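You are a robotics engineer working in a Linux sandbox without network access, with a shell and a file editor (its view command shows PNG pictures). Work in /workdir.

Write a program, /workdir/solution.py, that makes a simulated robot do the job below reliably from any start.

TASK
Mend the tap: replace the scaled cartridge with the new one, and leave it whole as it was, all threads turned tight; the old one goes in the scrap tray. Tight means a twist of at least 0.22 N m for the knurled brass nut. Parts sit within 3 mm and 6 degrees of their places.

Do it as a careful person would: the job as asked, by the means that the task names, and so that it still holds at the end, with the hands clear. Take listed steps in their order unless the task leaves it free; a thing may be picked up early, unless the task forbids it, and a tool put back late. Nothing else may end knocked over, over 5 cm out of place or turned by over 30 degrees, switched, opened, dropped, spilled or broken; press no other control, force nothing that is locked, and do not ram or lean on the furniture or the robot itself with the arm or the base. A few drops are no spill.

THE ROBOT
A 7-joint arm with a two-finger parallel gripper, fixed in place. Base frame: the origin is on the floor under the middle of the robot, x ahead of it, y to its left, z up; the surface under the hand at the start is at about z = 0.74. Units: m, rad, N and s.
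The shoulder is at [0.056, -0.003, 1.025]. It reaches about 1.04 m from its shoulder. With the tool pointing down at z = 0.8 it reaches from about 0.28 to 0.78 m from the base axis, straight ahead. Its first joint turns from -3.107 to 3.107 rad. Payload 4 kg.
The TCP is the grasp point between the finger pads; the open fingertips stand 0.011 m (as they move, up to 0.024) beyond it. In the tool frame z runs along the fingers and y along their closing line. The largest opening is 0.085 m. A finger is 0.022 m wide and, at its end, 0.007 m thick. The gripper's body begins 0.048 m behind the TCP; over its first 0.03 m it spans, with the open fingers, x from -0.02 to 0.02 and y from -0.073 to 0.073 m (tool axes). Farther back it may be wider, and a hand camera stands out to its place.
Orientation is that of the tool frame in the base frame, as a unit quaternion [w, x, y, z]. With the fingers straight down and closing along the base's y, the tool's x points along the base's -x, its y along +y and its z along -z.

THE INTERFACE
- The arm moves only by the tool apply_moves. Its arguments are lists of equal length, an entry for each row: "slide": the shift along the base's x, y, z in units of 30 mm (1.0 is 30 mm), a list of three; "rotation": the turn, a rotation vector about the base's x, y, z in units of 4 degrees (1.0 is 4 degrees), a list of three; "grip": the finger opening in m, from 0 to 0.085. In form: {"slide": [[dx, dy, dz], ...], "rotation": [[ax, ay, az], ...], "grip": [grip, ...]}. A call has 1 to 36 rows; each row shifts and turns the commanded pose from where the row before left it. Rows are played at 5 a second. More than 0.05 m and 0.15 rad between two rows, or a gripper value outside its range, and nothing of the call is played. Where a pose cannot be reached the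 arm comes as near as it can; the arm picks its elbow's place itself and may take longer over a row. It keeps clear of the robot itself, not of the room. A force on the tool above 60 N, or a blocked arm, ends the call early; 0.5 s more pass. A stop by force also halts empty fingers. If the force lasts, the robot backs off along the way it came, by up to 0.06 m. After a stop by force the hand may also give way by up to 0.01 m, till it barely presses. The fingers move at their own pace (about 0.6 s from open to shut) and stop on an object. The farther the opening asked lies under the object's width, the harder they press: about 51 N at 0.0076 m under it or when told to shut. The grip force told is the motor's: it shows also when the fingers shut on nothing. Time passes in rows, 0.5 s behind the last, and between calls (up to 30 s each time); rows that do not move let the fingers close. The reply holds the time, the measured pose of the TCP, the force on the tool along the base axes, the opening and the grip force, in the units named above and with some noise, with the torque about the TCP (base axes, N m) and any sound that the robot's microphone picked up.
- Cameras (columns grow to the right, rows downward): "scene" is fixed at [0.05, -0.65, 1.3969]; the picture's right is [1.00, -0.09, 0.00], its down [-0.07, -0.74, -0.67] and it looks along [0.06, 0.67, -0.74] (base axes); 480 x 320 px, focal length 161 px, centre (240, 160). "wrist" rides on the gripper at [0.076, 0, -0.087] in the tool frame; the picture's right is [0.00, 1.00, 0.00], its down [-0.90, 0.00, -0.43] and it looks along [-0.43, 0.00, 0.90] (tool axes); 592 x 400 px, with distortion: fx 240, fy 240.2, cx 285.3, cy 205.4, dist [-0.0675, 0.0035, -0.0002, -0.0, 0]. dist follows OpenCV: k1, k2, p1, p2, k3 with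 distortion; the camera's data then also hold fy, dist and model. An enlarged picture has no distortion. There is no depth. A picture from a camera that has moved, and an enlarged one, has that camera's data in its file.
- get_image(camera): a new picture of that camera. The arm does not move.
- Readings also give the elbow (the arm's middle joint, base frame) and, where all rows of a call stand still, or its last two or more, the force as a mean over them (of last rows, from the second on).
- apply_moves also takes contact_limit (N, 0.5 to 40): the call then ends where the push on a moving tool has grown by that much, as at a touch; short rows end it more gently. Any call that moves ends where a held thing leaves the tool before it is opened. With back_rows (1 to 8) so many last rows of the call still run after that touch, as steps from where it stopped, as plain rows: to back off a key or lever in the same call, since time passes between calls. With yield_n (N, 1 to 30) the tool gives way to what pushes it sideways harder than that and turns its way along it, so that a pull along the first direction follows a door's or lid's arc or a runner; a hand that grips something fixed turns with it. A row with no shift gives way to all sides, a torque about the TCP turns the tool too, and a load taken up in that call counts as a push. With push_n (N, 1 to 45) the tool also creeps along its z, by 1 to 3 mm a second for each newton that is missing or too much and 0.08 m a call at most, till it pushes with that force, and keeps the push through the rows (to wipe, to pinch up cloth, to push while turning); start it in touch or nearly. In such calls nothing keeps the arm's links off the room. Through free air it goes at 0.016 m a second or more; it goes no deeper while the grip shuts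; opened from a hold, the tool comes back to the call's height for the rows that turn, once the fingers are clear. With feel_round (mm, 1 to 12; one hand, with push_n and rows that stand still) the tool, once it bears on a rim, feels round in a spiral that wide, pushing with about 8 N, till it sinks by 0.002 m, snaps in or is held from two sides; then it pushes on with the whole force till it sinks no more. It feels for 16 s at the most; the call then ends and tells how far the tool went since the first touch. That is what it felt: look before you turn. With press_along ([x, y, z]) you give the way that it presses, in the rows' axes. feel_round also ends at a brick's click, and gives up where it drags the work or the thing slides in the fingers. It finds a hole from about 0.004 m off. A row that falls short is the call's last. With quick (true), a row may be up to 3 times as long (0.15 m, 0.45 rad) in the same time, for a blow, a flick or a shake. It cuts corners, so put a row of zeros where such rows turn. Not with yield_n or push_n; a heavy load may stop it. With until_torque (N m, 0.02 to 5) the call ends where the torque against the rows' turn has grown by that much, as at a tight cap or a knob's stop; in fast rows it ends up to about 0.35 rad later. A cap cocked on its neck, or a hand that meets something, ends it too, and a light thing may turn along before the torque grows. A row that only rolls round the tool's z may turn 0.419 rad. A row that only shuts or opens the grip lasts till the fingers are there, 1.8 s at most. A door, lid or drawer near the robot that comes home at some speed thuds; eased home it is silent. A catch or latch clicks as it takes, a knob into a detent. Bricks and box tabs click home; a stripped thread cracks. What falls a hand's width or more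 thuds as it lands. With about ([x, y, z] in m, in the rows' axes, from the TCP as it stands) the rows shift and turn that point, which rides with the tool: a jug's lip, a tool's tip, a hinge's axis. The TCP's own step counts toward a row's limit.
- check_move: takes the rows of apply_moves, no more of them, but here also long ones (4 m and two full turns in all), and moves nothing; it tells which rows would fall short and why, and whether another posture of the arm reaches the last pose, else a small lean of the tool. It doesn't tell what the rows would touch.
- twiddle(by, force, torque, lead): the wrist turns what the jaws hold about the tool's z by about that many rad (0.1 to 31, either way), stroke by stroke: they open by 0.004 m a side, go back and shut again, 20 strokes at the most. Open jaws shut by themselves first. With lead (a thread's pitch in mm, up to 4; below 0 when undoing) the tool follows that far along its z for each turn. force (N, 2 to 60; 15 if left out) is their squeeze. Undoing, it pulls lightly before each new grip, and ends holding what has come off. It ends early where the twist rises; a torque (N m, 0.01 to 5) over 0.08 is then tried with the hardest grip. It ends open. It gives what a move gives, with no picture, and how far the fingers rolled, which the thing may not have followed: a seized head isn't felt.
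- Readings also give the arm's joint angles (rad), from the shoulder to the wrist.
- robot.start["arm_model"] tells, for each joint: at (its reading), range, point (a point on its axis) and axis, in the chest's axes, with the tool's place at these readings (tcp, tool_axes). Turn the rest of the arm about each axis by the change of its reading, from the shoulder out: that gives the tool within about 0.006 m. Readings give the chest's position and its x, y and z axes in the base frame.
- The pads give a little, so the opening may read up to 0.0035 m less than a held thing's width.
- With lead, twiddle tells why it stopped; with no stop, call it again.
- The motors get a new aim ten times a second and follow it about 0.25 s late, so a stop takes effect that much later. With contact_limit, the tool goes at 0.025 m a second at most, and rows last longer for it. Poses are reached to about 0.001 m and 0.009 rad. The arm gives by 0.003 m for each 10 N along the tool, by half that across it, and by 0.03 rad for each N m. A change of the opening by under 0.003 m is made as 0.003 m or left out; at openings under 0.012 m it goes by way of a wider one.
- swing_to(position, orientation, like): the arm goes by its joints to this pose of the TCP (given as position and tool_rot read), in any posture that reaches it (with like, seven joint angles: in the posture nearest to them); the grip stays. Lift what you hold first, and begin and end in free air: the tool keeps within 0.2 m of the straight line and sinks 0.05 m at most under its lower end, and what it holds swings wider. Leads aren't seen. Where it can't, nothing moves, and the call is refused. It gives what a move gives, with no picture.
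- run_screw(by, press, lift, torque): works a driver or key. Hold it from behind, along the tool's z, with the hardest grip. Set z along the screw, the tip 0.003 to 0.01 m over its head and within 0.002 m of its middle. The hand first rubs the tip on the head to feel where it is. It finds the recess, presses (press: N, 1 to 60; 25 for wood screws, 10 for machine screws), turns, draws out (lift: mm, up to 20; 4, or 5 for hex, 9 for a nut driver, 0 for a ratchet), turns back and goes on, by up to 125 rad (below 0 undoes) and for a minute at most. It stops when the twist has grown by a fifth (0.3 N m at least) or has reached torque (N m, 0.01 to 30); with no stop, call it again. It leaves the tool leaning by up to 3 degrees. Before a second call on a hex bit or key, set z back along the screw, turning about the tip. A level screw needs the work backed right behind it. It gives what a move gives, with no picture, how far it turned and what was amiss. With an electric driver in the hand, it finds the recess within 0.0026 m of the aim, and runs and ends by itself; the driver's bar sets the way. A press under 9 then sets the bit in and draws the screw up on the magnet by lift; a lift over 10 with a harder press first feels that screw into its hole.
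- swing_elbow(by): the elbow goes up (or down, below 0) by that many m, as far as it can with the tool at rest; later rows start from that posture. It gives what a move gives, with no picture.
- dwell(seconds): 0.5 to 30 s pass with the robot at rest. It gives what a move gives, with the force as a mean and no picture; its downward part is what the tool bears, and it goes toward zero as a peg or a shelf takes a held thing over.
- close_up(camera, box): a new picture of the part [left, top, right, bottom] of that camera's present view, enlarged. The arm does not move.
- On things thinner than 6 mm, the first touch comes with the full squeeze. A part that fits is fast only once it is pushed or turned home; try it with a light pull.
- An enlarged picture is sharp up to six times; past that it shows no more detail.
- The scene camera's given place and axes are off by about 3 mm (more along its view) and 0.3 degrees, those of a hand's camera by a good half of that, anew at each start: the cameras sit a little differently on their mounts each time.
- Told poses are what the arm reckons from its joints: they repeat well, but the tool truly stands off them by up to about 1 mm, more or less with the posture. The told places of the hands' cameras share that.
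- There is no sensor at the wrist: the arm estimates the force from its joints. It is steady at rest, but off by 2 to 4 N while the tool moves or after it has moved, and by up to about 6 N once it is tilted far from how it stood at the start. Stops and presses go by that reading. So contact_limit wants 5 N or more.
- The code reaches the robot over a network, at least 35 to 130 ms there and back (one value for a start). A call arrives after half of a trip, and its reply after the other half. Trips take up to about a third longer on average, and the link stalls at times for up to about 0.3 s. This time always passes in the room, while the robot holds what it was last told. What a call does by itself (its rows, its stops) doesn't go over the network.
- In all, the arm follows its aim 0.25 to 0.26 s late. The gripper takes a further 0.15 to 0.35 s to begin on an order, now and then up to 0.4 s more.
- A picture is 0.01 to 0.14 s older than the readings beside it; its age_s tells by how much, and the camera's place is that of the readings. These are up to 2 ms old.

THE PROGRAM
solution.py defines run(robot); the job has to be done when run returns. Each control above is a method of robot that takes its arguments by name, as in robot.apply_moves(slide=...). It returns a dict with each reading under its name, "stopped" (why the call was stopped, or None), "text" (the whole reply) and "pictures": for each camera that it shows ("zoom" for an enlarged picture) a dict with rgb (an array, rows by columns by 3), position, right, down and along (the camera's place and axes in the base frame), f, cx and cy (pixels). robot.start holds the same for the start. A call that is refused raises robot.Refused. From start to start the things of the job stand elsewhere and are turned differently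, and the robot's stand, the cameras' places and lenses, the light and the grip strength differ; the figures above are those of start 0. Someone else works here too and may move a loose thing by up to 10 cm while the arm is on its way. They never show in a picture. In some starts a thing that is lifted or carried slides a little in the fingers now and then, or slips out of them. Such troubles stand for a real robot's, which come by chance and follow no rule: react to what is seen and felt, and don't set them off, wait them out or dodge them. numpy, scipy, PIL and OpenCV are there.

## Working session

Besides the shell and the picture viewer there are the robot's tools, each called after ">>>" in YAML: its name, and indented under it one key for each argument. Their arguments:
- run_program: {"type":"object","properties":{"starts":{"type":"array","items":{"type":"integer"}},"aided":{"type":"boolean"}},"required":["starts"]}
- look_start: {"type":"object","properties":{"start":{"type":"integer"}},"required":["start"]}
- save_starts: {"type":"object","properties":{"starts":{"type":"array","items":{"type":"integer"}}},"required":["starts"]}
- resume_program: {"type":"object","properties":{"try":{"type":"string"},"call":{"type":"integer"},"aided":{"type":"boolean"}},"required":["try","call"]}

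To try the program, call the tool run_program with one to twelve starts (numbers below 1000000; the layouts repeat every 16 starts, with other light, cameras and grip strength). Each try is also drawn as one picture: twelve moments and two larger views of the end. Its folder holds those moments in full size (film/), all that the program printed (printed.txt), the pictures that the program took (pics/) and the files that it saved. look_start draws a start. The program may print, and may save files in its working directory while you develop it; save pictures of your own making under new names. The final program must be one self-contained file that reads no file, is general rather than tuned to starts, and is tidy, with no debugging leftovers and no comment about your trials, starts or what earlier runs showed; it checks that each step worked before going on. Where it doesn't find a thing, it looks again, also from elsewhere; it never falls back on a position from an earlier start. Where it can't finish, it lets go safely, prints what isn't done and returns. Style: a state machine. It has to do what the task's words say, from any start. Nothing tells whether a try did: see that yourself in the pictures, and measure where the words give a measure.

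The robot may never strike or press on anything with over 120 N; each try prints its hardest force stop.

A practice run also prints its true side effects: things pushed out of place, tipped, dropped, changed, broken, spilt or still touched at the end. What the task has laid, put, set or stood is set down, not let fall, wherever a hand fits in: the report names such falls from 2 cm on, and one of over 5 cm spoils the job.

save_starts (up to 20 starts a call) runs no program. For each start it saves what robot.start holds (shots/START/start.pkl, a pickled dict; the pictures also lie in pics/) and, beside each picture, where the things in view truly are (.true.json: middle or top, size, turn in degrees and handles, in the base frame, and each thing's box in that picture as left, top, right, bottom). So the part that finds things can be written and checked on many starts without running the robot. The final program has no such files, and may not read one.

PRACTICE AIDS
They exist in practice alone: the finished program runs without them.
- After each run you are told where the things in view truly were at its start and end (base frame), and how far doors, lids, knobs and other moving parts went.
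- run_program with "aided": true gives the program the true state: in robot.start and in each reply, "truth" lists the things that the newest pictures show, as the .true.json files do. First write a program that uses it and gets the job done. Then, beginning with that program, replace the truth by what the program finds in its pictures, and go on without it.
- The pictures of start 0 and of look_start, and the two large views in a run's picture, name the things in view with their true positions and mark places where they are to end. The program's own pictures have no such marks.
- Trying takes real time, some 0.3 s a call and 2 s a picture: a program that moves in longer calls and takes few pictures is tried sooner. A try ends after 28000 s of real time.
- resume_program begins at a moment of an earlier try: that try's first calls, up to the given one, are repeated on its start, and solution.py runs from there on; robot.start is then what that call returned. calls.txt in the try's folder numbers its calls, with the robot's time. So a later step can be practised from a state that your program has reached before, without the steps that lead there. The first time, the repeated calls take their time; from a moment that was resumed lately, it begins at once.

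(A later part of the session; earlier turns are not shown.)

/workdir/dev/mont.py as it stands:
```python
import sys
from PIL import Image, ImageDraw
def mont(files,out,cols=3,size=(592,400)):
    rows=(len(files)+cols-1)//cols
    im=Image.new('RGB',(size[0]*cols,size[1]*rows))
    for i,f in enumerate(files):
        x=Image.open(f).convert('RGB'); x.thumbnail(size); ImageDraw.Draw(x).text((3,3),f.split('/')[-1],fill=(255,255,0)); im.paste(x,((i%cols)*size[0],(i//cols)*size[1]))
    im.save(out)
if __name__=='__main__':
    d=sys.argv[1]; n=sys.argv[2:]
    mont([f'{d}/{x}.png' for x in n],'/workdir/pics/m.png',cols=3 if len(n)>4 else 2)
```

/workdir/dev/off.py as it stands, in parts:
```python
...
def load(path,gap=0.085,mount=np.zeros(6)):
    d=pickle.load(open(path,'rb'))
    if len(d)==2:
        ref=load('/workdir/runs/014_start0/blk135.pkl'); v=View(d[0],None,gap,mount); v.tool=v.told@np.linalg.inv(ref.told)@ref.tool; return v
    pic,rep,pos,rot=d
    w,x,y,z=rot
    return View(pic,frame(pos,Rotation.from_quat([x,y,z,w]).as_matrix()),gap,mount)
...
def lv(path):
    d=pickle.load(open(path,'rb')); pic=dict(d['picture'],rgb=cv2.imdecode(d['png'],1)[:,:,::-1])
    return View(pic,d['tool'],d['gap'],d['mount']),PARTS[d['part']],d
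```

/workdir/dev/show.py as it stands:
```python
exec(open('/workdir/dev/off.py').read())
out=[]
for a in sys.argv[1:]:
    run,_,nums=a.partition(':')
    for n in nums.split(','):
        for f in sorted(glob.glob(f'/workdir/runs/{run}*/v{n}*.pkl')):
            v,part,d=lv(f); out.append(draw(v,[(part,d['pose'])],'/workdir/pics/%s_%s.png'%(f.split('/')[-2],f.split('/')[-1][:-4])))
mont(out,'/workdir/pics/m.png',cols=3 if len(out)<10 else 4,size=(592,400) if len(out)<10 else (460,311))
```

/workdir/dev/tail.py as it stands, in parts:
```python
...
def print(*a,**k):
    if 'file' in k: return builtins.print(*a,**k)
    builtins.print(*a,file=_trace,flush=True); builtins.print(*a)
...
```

View /workdir/runs/041_start100/film.png

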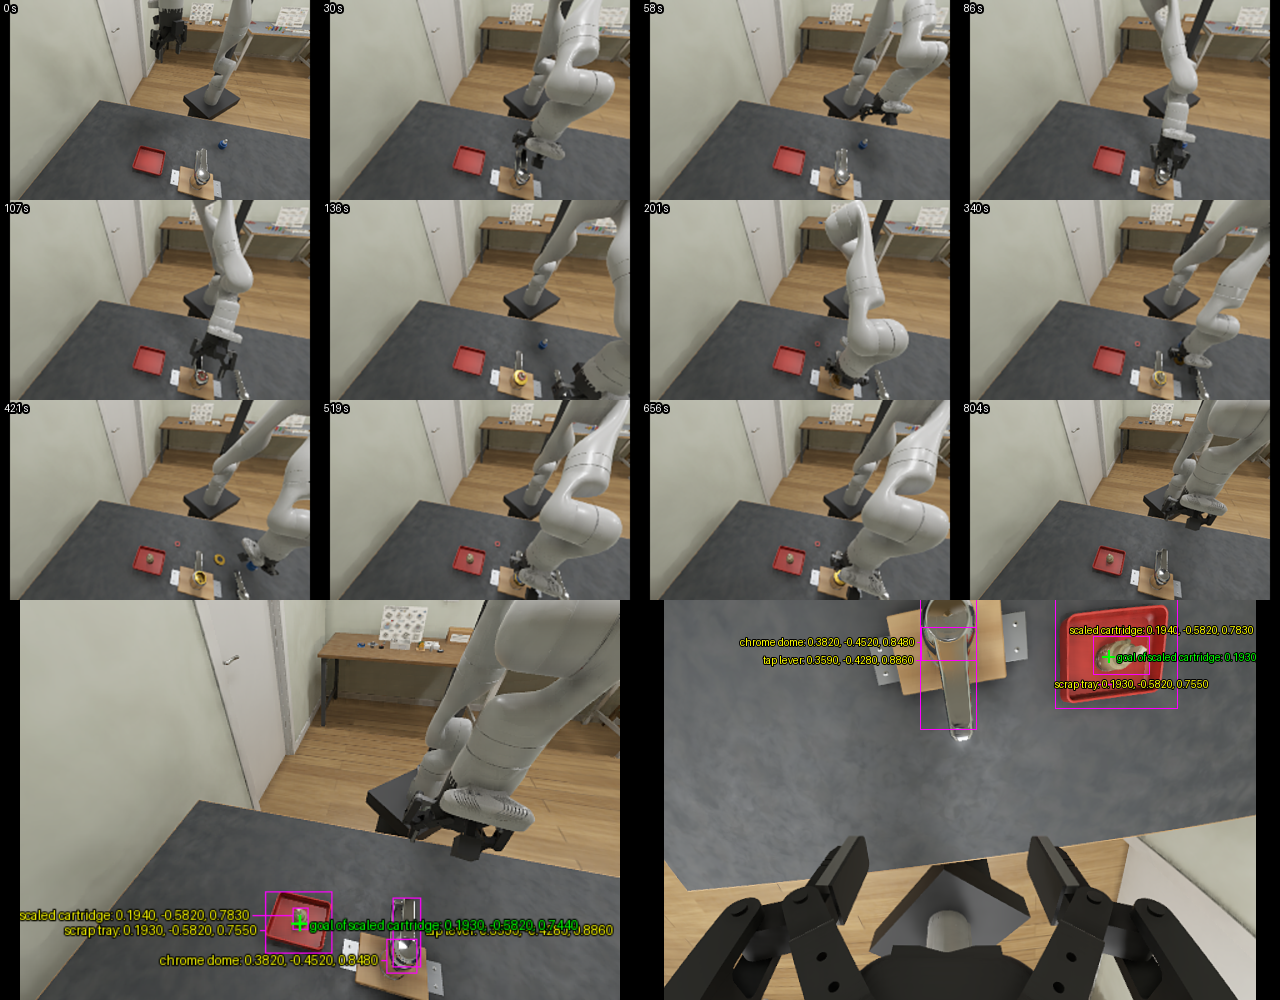

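```bash
cd /workdir && python3 dev/show.py 041_start100:10,11,12,14,15; grep -E "^(16[0-9]|17[0-8]) " runs/041_start100/log.txt | cut -c1-170
```

```text
160 apply_moves  d 0.0 0.0 20.0 p 332.2 -214.7 842.5 F -1.0 -0.7 -0.2 M -0.04 0.12 0.05 g 8.7 50N j3 -0.23
161 dwell {'seconds': 0.6} d 0.0 0.0 0.0 p 331.9 -214.5 842.2 F -1.1 -0.8 -0.3 M -0.02 0.11 0.04 g 8.7 50N j3 -0.23
163 apply_moves  d 0.0 0.0 91.8 p 332.1 -214.1 934.6 F 0.5 -1.6 -0.7 M 0.26 0.19 -0.02 g 8.7 50N j3 -0.27
164 apply_moves  d 49.7 -236.2 0.0 p 382.4 -449.3 933.9 F 0.8 -0.5 0.7 M -0.01 0.22 0.06 g 8.7 50N j3 0.45
165 dwell {'seconds': 0.6} d 0.0 0.0 0.0 p 382.1 -449.6 934.7 F 1.2 -0.5 0.7 M -0.01 0.25 -0.03 g 8.7 50N j3 0.45
167 apply_moves  d -3.5 -3.7 -16.5 p 377.5 -456.0 923.4 F -1.4 -3.1 5.8 M 0.09 0.1 0.24 g 8.7 50N j3 0.34
168 apply_moves  d 0.8 1.3 -5.0 p 377.5 -456.3 923.3 F -2.4 -4.5 13.3 M 0.14 0.19 0.21 g 8.7 50N j3 0.34
169 apply_moves  d 0.8 1.6 -4.9 p 377.4 -456.7 923.2 F -5.7 -4.8 20.9 M 0.12 0.06 0.27 g 8.7 50N j3 0.34
170 apply_moves  d 0.0 0.0 0.0 p 377.5 -456.7 923.2 F -5.6 -4.7 20.6 M 0.13 0.06 0.24 g 8.7 50N j3 0.34
172 apply_moves  d 89.2 249.3 2.2 p 468.9 -200.8 910.2 F 0.3 0.5 -0.2 M -0.05 0.22 0.08 g 9.3 49N j3 0.23
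173 apply_moves  d -2.3 -6.6 15.2 p 466.3 -207.6 925.2 F 0.1 0.2 -0.9 M -0.01 -0.01 0.05 g 9.3 50N j3 0.24
174 apply_moves  d 0.0 0.0 -77.0 p 466.8 -207.9 848.1 F 0.2 -0.4 0.5 M -0.15 0.15 0.2 g 9.3 50N j3 0.18
175 apply_moves  d 0.0 0.0 -15.0 p 466.8 -207.9 832.7 F 0.8 0.5 1.4 M -0.1 0.19 0.26 g 9.3 50N j3 0.17
176 apply_moves {'contact_limit': 6} d 0.0 0.0 -35.0 p 467.2 -207.6 821.7 F 0.4 0.8 0.8 M -0.05 0.24 0.32 g 9.3 50N j3 0.16 stopped in row 9: the force on the tool change
177 apply_moves  d 0.6 -0.2 0.0 p 467.3 -207.6 821.7 F 0.6 0.7 0.6 M -0.03 0.25 0.32 g 9.3 50N j3 0.16
178 apply_moves  d 0.0 0.0 0.0 p 467.3 -207.6 821.7 F 0.6 0.7 0.7 M -0.02 0.24 0.32 g 34.8 0N j3 0.16
```

View /workdir/pics/m.png

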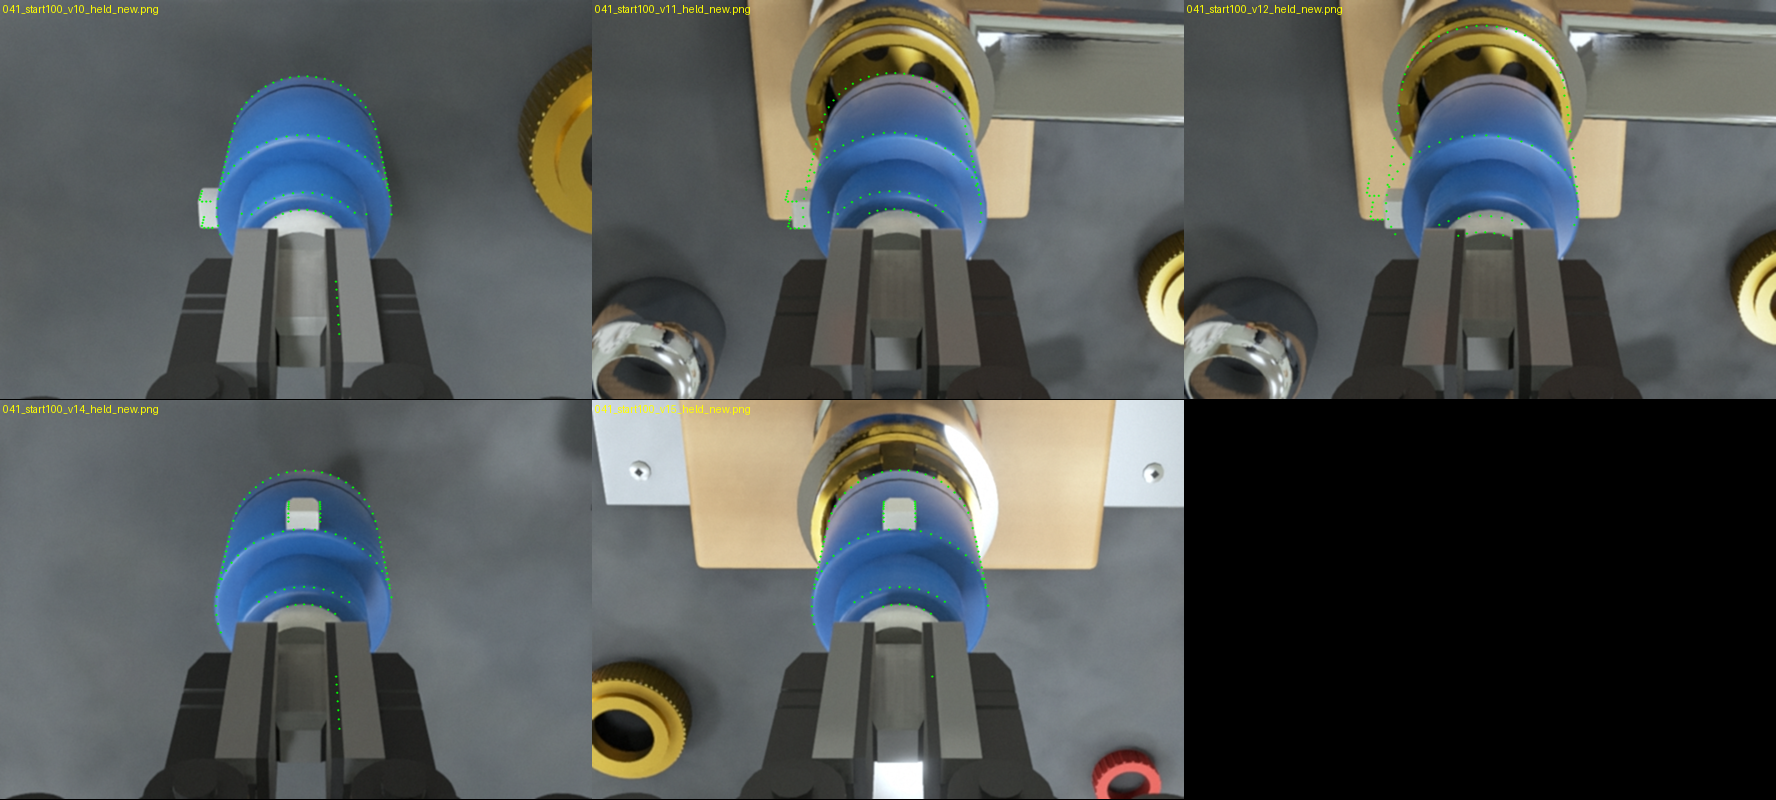

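```bash
cd /workdir && cat > dev/t18.py <<'EOF'
exec(open('/workdir/dev/off.py').read())
for run in sorted(glob.glob('runs/041_*')):
    fs=sorted(glob.glob(run+'/v*.pkl')); R=[]
    for f in fs:
        v,p,d=lv(f); r=np.linalg.inv(v.tool)@v.told; R.append(np.r_[r[:3,3]*1e3,Rotation.from_matrix(r[:3,:3]).as_euler('xyz',degrees=True)])
    R=np.array(R); m=np.median(R,0); e=R-m
    print(run,np.round(m,2),'sd',np.round(e.std(0),2))
    for f,x in zip(fs,e):
        if np.abs(x[:3]).max()>0.5 or np.abs(x[3:]).max()>0.2: print('   ',os.path.basename(f),np.round(x,2))
v,p,d=lv('runs/041_start100/v11_held_new.pkl'); print({k:x for k,x in d['picture'].items()})
st=pickle.load(open('shots/0/start.pkl','rb')); print({k:x for k,x in st['pictures']['wrist'].items() if k!='rgb'},st['position'],st['tool_rot'])
EOF
python3 dev/t18.py
```

```text
runs/041_start100 [ 7.457e+01 -5.100e-01 -8.671e+01 -2.557e+01 -3.000e-02  8.996e+01] sd [0.25 0.37 0.19 0.04 0.07 0.04]
    v10_held_new.pkl [ 0.89 -0.17  0.16  0.07 -0.02  0.02]
    v11_held_new.pkl [ 0.    1.17  0.25  0.05  0.2  -0.02]
    v12_held_new.pkl [ 0.    1.17  0.25  0.05  0.2  -0.02]
    v24_held_dome.pkl [-0.21  0.33 -0.56  0.01 -0.01  0.  ]
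runs/041_start101 [ 75.26  -0.52 -86.84 -25.36  -0.1   90.02] sd [0.26 0.25 0.16 0.08 0.08 0.05]
    v07_held_nut.pkl [-0.43  1.27  0.19 -0.31  0.24  0.03]
    v22_down_nut.pkl [-0.5   0.15  0.12 -0.02  0.05  0.08]
    v24_fallen_nut.pkl [-0.51  0.14  0.03 -0.16 -0.06  0.1 ]
runs/041_start102 [ 7.527e+01  4.000e-01 -8.696e+01 -2.542e+01  2.000e-02  8.993e+01] sd [0.28 0.23 0.14 0.05 0.06 0.04]
    v03_fallen_new.pkl [-0.69 -0.1   0.03  0.05  0.07 -0.05]
    v07_held_nut.pkl [-0.31 -0.81 -0.18 -0.14 -0.04  0.  ]
    v10_held_new.pkl [-0.69 -0.19 -0.22 -0.01  0.04 -0.03]
runs/041_start103 [ 7.507e+01  3.800e-01 -8.696e+01 -2.550e+01 -7.000e-02  9.004e+01] sd [0.18 0.25 0.17 0.04 0.06 0.04]
runs/041_start96 [ 7.480e+01  4.200e-01 -8.678e+01 -2.553e+01  5.000e-02  9.008e+01] sd [0.27 0.24 0.16 0.05 0.06 0.05]
    v01_fallen_new.pkl [0.1  0.51 0.06 0.   0.04 0.03]
    v14_held_new.pkl [ 0.98 -0.7   0.38  0.06 -0.2  -0.04]
    v31_stand_dome.pkl [-0.4  -0.63 -0.15  0.03 -0.03 -0.09]
runs/041_start97 [ 74.8    0.36 -86.81 -25.46   0.    89.99] sd [0.3  0.31 0.19 0.06 0.05 0.04]
    v07_held_nut.pkl [ 0.6  -0.84 -0.   -0.11  0.01  0.01]
    v10_grasp_new.pkl [ 0.27 -0.89  0.02 -0.   -0.01  0.02]
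    v11_down_new.pkl [ 0.05 -0.56  0.   -0.04  0.05  0.02]
    v16_held_new.pkl [ 1.07 -0.54  0.25 -0.11 -0.12  0.  ]
runs/041_start98 [ 7.525e+01 -4.400e-01 -8.690e+01 -2.555e+01 -4.000e-02  8.993e+01] sd [0.25 0.19 0.2  0.04 0.05 0.04]
    v10_held_nut.pkl [-0.58  0.24  0.11 -0.04  0.11  0.  ]
    v14_down_new.pkl [-0.7   0.21 -0.1  -0.    0.09 -0.02]
    v19_held_new.pkl [-0.58  0.54  0.25  0.04  0.15 -0.04]
runs/041_start99 [ 7.457e+01 -2.600e-01 -8.682e+01 -2.552e+01  5.000e-02  9.006e+01] sd [0.19 0.29 0.15 0.03 0.04 0.03]
    v06_held_limit.pkl [ 0.29  0.53  0.22 -0.04  0.04 -0.04]
    v10_held_new.pkl [ 0.34 -0.54 -0.06  0.01  0.01 -0.04]
    v16_held_limit.pkl [-0.02  0.56  0.35  0.02 -0.07  0.02]
    v19_held_dome.pkl [ 0.17 -0.53  0.   -0.01  0.02  0.03]
{'position': array([ 0.3284, -0.5006,  1.0216]), 'right': array([-0.6992,  0.7149, -0.0012]), 'down': array([0.6466, 0.6331, 0.4254]), 'along': array([ 0.3049,  0.2967, -0.905 ]), 'f': 800.0, 'cx': 309.1, 'cy': 170.0, 'age_s': 0.078}
{'position': array([ 0.0928, -0.3367,  1.2634]), 'right': array([-0.0011,  1.    ,  0.0011]), 'down': array([9.026e-01, 5.000e-04, 4.304e-01]), 'along': array([ 0.4304,  0.0015, -0.9026]), 'f': 240.0, 'cx': 285.3, 'cy': 205.4, 'fy': 240.2, 'dist': array([-0.0675,  0.0035, -0.0002, -0.    ,  0.    ]), 'model': 'radial', 'age_s': 0.08} [0.1692, -0.3361, 1.1773] [0.0, 0.0, 1.0, 0.0]
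```

```bash
cd /workdir && wc -l src/*.py && cat dev/build.sh && cat src/a_geom.py src/b_arm.py
```

```text
  103 src/a_geom.py
  210 src/b_arm.py
  177 src/c_parts.py
  300 src/d_vision.py
  135 src/e_find.py
  172 src/f_eyes.py
  103 src/f_grips.py
  669 src/g_job.py
 1869 total
#!/bin/bash
cd /workdir; cat src/[a-y]_*.py "$@" > solution.py; python3 -c "import ast;ast.parse(open('solution.py').read())" && python3 -m pyflakes solution.py 2>/dev/null | head; wc -l solution.py
"""Mend a mixer tap: strip it, swap the cartridge, and build it up again.

The hand camera finds each part by fitting an edge model of it, on the bench and again in the
fingers. The job is a state machine (class Job); each state checks its result and names the next.
Units are m, rad and N, except in the part drawings, which are in mm.
"""
import contextlib
import itertools
import math
from dataclasses import dataclass, field, replace
from functools import cached_property

import cv2
import numpy as np
from scipy import ndimage
from scipy.spatial.distance import cdist
from scipy.spatial.transform import Rotation

MM = 0.001
DEG = math.pi / 180
BENCH = 0.74            # height of the work surface
WIDE_OPEN = 0.085
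UP = np.array([0.0, 0.0, 1.0])


class Trouble(Exception):
    """A step has not worked."""


# ---------------------------------------------------------------------------- geometry

def turn(vector):
    return Rotation.from_rotvec(vector).as_matrix()


def heading(yaw):
    return np.array([math.cos(yaw), math.sin(yaw), 0.0])


def wrap(angle):
    return (angle + math.pi) % (2 * math.pi) - math.pi


def flat(vector):
    """Length of a vector as seen from above."""
    return math.hypot(vector[0], vector[1])


def at_height(point, z):
    return np.array([point[0], point[1], z])


def frame(origin, axes=np.eye(3)):
    pose = np.eye(4)
    pose[:3, :3], pose[:3, 3] = axes, origin
    return pose


def upright(origin, yaw=0.0):
    return frame(origin, turn(UP * yaw))


def carry(pose, points):
    """Points taken from a pose's own frame into the frame that the pose is given in."""
    return np.asarray(points) @ pose[:3, :3].T + pose[:3, 3]


def yaw_of(pose):
    return math.atan2(pose[1, 0], pose[0, 0])


def tilt_of(pose):
    return math.acos(np.clip(pose[2, 2], -1, 1))


def shifted(pose, way):
    return frame(way) @ pose


def hand_axes(yaw, lean=0.0, roll=0.0):
    """Tool axes. The camera faces along yaw; with a positive lean the fingers point the other way,
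    and the camera is on top. Without roll the closing line is level."""
    return Rotation.from_euler("ZXY", [yaw, roll, lean]).as_matrix() @ np.diag([-1.0, 1.0, -1.0])


def hand_angles(pose):
    """Yaw, lean and roll of the hand at this pose."""
    return np.array([math.atan2(-pose[0, 1], pose[1, 1]), math.atan2(pose[2, 0], -pose[2, 2]),
                     math.asin(np.clip(pose[2, 1], -1, 1))])


def hand_at(point, *angles):
    return frame(point, hand_axes(*angles))


def lean_of(hand):
    """How far the fingers point off straight down."""
    return math.pi - tilt_of(hand)


def fingertip(gap):
    """How far the fingertips stand beyond the TCP; they swing forward as they close."""
    return 0.057 * math.sqrt(1 - (gap / 0.114 - 0.087) ** 2) - 0.0319


# ---------------------------------------------------------------------------- the arm

SQUEEZE = 0.009         # under a part's width: the full grip, but no snap if the part slips
PAD_GIVE = 0.0035


class Arm:
    """Moves the hand from pose to pose, and keeps track of its aim and of what it holds."""

    def __init__(self, robot):
        self.robot = robot
        self.reading = robot.start
        self.opening = WIDE_OPEN
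        self.sounds = ""
        self.held = None    # pose of the held part in the tool frame
        self.width = 0.0    # and its width between the pads
        model = robot.start["arm_model"]
        joints = np.array(model["point"]) + robot.start["chest position"]
        self.shoulder = at_height(joints[0], joints[1][2])
        self.upper, self.fore = (np.linalg.norm(joints[k + 2] - joints[k]) for k in (1, 3))
        self.span = self.upper + self.fore - 0.008
        self.hand_length = np.linalg.norm(np.subtract(model["tcp"], model["point"][5]))
        self.aim = self.pose

    @property
    def pose(self):
        w, x, y, z = self.reading["tool_rot"]
        return frame(self.reading["position"], Rotation.from_quat([x, y, z, w]).as_matrix())

    @property
    def position(self):
        return np.array(self.reading["position"])

    @property
    def force(self):
        return np.array(self.reading["ft_force"])

    @property
    def gap(self):
        return self.reading["finger_gap"]

    @property
    def holds(self):
        return self.held is not None and self.gap > self.width - PAD_GIVE

    def inward(self, point):
        """The yaw at which the camera faces the robot, and the wrist is in mid-range."""
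        return math.atan2(point[1] - self.shoulder[1], point[0] - self.shoulder[0]) + math.pi

    def twist(self, hand):
        """How far the wrist is turned from mid-range at this pose."""
        return wrap(hand_angles(hand)[0] - self.inward(hand[:3, 3]))

    def radius(self, point):
        return flat(np.asarray(point)[:2] - self.shoulder[:2])

    def wrist(self, hand):
        """Where the wrist is, from the shoulder."""
        return carry(hand, -UP * self.hand_length) - self.shoulder

    def reaches(self, hand):
        """Whether the arm gets the hand to this pose, with its elbow on top."""
        wrist = self.wrist(hand)
        way = np.linalg.norm(wrist)
        if not 0.32 < way < self.span or flat(wrist) < 0.22:
            return False
        slope = (math.asin(wrist[2] / way)
                 - math.acos((way ** 2 + self.fore ** 2 - self.upper ** 2) / (2 * way * self.fore)))
        forearm = at_height(wrist / flat(wrist) * math.cos(slope), math.sin(slope))
        return forearm @ hand[:3, 2] > math.cos(112 * DEG) and abs(self.twist(hand)) < 160 * DEG

    def drawn_in(self, hand):
        """The pose, brought as far towards the robot as the arm's length asks."""
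        wrist = self.wrist(hand)
        beyond = flat(wrist) - math.sqrt(self.span ** 2 - wrist[2] ** 2)
        return shifted(hand, at_height(wrist, 0) / flat(wrist) * -max(beyond, 0))

    def call(self, control, **arguments):
        """Runs one of the robot's own routines, which leaves the aim where the hand is."""
        self.take(getattr(self.robot, control)(**arguments))
        self.aim = self.pose
        return self.reading["text"]

    def take(self, reading):
        self.reading = reading
        self.sounds += "".join(s for s in reading["text"].splitlines() if s.startswith("heard"))

    def settle(self):
        self.take(self.robot.dwell(seconds=0.6))

    def rows(self, path):
        steps = list(zip(path, path[1:]))
        return dict(slide=[((b[:3, 3] - a[:3, 3]) / 0.03).tolist() for a, b in steps],
                    rotation=[(Rotation.from_matrix(b[:3, :3] @ a[:3, :3].T).as_rotvec()
                               / (4 * DEG)).tolist() for a, b in steps],
                    grip=[self.opening] * len(steps))

    def play(self, poses, **options):
        """Sends the aim through these poses, one a row. Tells whether all rows ran."""
        for first in range(0, len(poses), 36):
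            path = [self.aim] + poses[first:first + 36]
            self.take(self.robot.apply_moves(**self.rows(path), **options))
            text = self.reading["text"]
            if not self.reading["stopped"] and "out of reach" not in text:
                self.aim = path[-1]
                continue
            way = path[-1][:3, 3] - path[0][:3, 3]
            if "on the row's line" in text and np.linalg.norm(way) > 0:
                share = (self.position - path[0][:3, 3]) @ way / (way @ way)
                self.aim = shifted(path[0], share * way)
            else:
                self.aim = self.pose
            if "left the tool" in text and self.held is not None:
                raise Trouble("the part has slipped out of the fingers")
            return False
        return True

    def way(self, start, end, step, swing=0.12):
        """Poses from one to another, in a straight line and without winding the wrist up."""
        joints = self.reading["joint angles"]
        wound = joints[6] + joints[4] * math.cos(joints[5]) if start is self.aim else 0.0
        first, last = hand_angles(start), hand_angles(end)
        for angles, pose, twist in ((first, start, wound), (last, end, 0.0)):
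            middle = self.inward(pose[:3, 3]) + twist
            angles[0] = middle + wrap(angles[0] - middle)
        line = end[:3, 3] - start[:3, 3]
        rows = math.ceil(max(1, np.linalg.norm(line) / step, np.abs(last - first).sum() / swing))
        return [hand_at(start[:3, 3] + share * line, *(first + share * (last - first)))
                for share in np.arange(1, rows + 1) / rows]

    def gets_through(self, poses):
        """Whether the arm, from how it stands, can go through these poses one after the other."""
        path = [self.aim]
        for pose in poses:
            path += self.way(path[-1], pose, 0.12, 0.4)
        return (len(path) < 38
                and "every row is in reach" in self.robot.check_move(**self.rows(path))["text"])

    def move(self, hand, step=0.03, **options):
        """Moves through free air, and makes sure that the hand has arrived."""
        for _ in range(3):
            ran = self.play(self.way(self.aim, hand, step), **options)
            if not ran and "force" in (self.reading["stopped"] or ""):
                raise Trouble("the hand has met something")
            askew = Rotation.from_matrix(self.pose[:3, :3] @ hand[:3, :3].T).magnitude()
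            if np.linalg.norm(self.position - hand[:3, 3]) < 3 * MM and askew < 1.5 * DEG:
                return
            self.aim = self.pose
        raise Trouble("the hand cannot get to where it has to go")

    def trim(self, hand):
        """Sets the aim off a pose by as much as the hand falls short of it."""
        for _ in range(3):
            self.settle()
            short = hand[:3, 3] - self.position
            if flat(short) < 0.35 * MM:
                return
            self.shift(at_height(short, 0))

    def shift(self, way, step=0.002, rest=0, **options):
        """Shifts the aim in a straight line, whatever the hand is up against."""
        rows = max(1, math.ceil(np.linalg.norm(way) / step))
        poses = [shifted(self.aim, np.multiply(way, (k + 1) / rows)) for k in range(rows)]
        return self.play(poses + poses[-1:] * rest, **options)

    def fingers(self, opening):
        self.opening = min(opening, WIDE_OPEN)
        self.shift(np.zeros(3), rest=1)

    def grasp(self, pose, width):
        """Shuts the fingers on a part at this pose; their opening tells whether they have it."""
        self.fingers(max(0.0, width - SQUEEZE))
        if -PAD_GIVE < self.gap - width < 0.005:
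            self.held, self.width = np.linalg.inv(self.pose) @ pose, width
        return self.holds

    def touch_down(self, depth):
        """Lowers the hand till it bears on something; tells whether it did."""
        return not self.shift(-UP * depth, contact_limit=6)

    def press_to(self, point, most):
        """Takes the hand to a point against what holds it back, with at most this force."""
        for _ in range(12):
            short = point - self.position
            if np.linalg.norm(short) < 0.8 * MM or np.linalg.norm(self.force) > most:
                break
            self.shift(short * min(1, 0.005 / np.linalg.norm(short)), step=0.001, rest=1)
        self.unload()

    def unload(self):
        """Takes the aim back to where the hand is, so that it neither pushes nor pulls."""
        self.shift(self.position - self.aim[:3, 3], step=0.004)

    def square_up(self, hand):
        """Swings the hand to a pose, and the arm into its plain posture with the elbow on top."""
        x, y, z, w = Rotation.from_matrix(hand[:3, :3]).as_quat()
        self.call("swing_to", position=hand[:3, 3].tolist(), orientation=[w, x, y, z],
                  like=[wrap(self.inward(hand[:3, 3]) - math.pi), 0.2, 0, 1.4, 0, 1.5, 0])

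    def elbow_is(self, out):
        """With the elbow out to the side the arm pulls hardest; otherwise the elbow is on top."""
        swung = abs(self.reading["joint angles"][2])
        return swung > 1.1 if out else swung < 0.45

    def swing_elbow(self, out):
        for _ in range(8):
            if not self.elbow_is(out):
                self.call("swing_elbow", by=-0.035 if out else 0.3)
```

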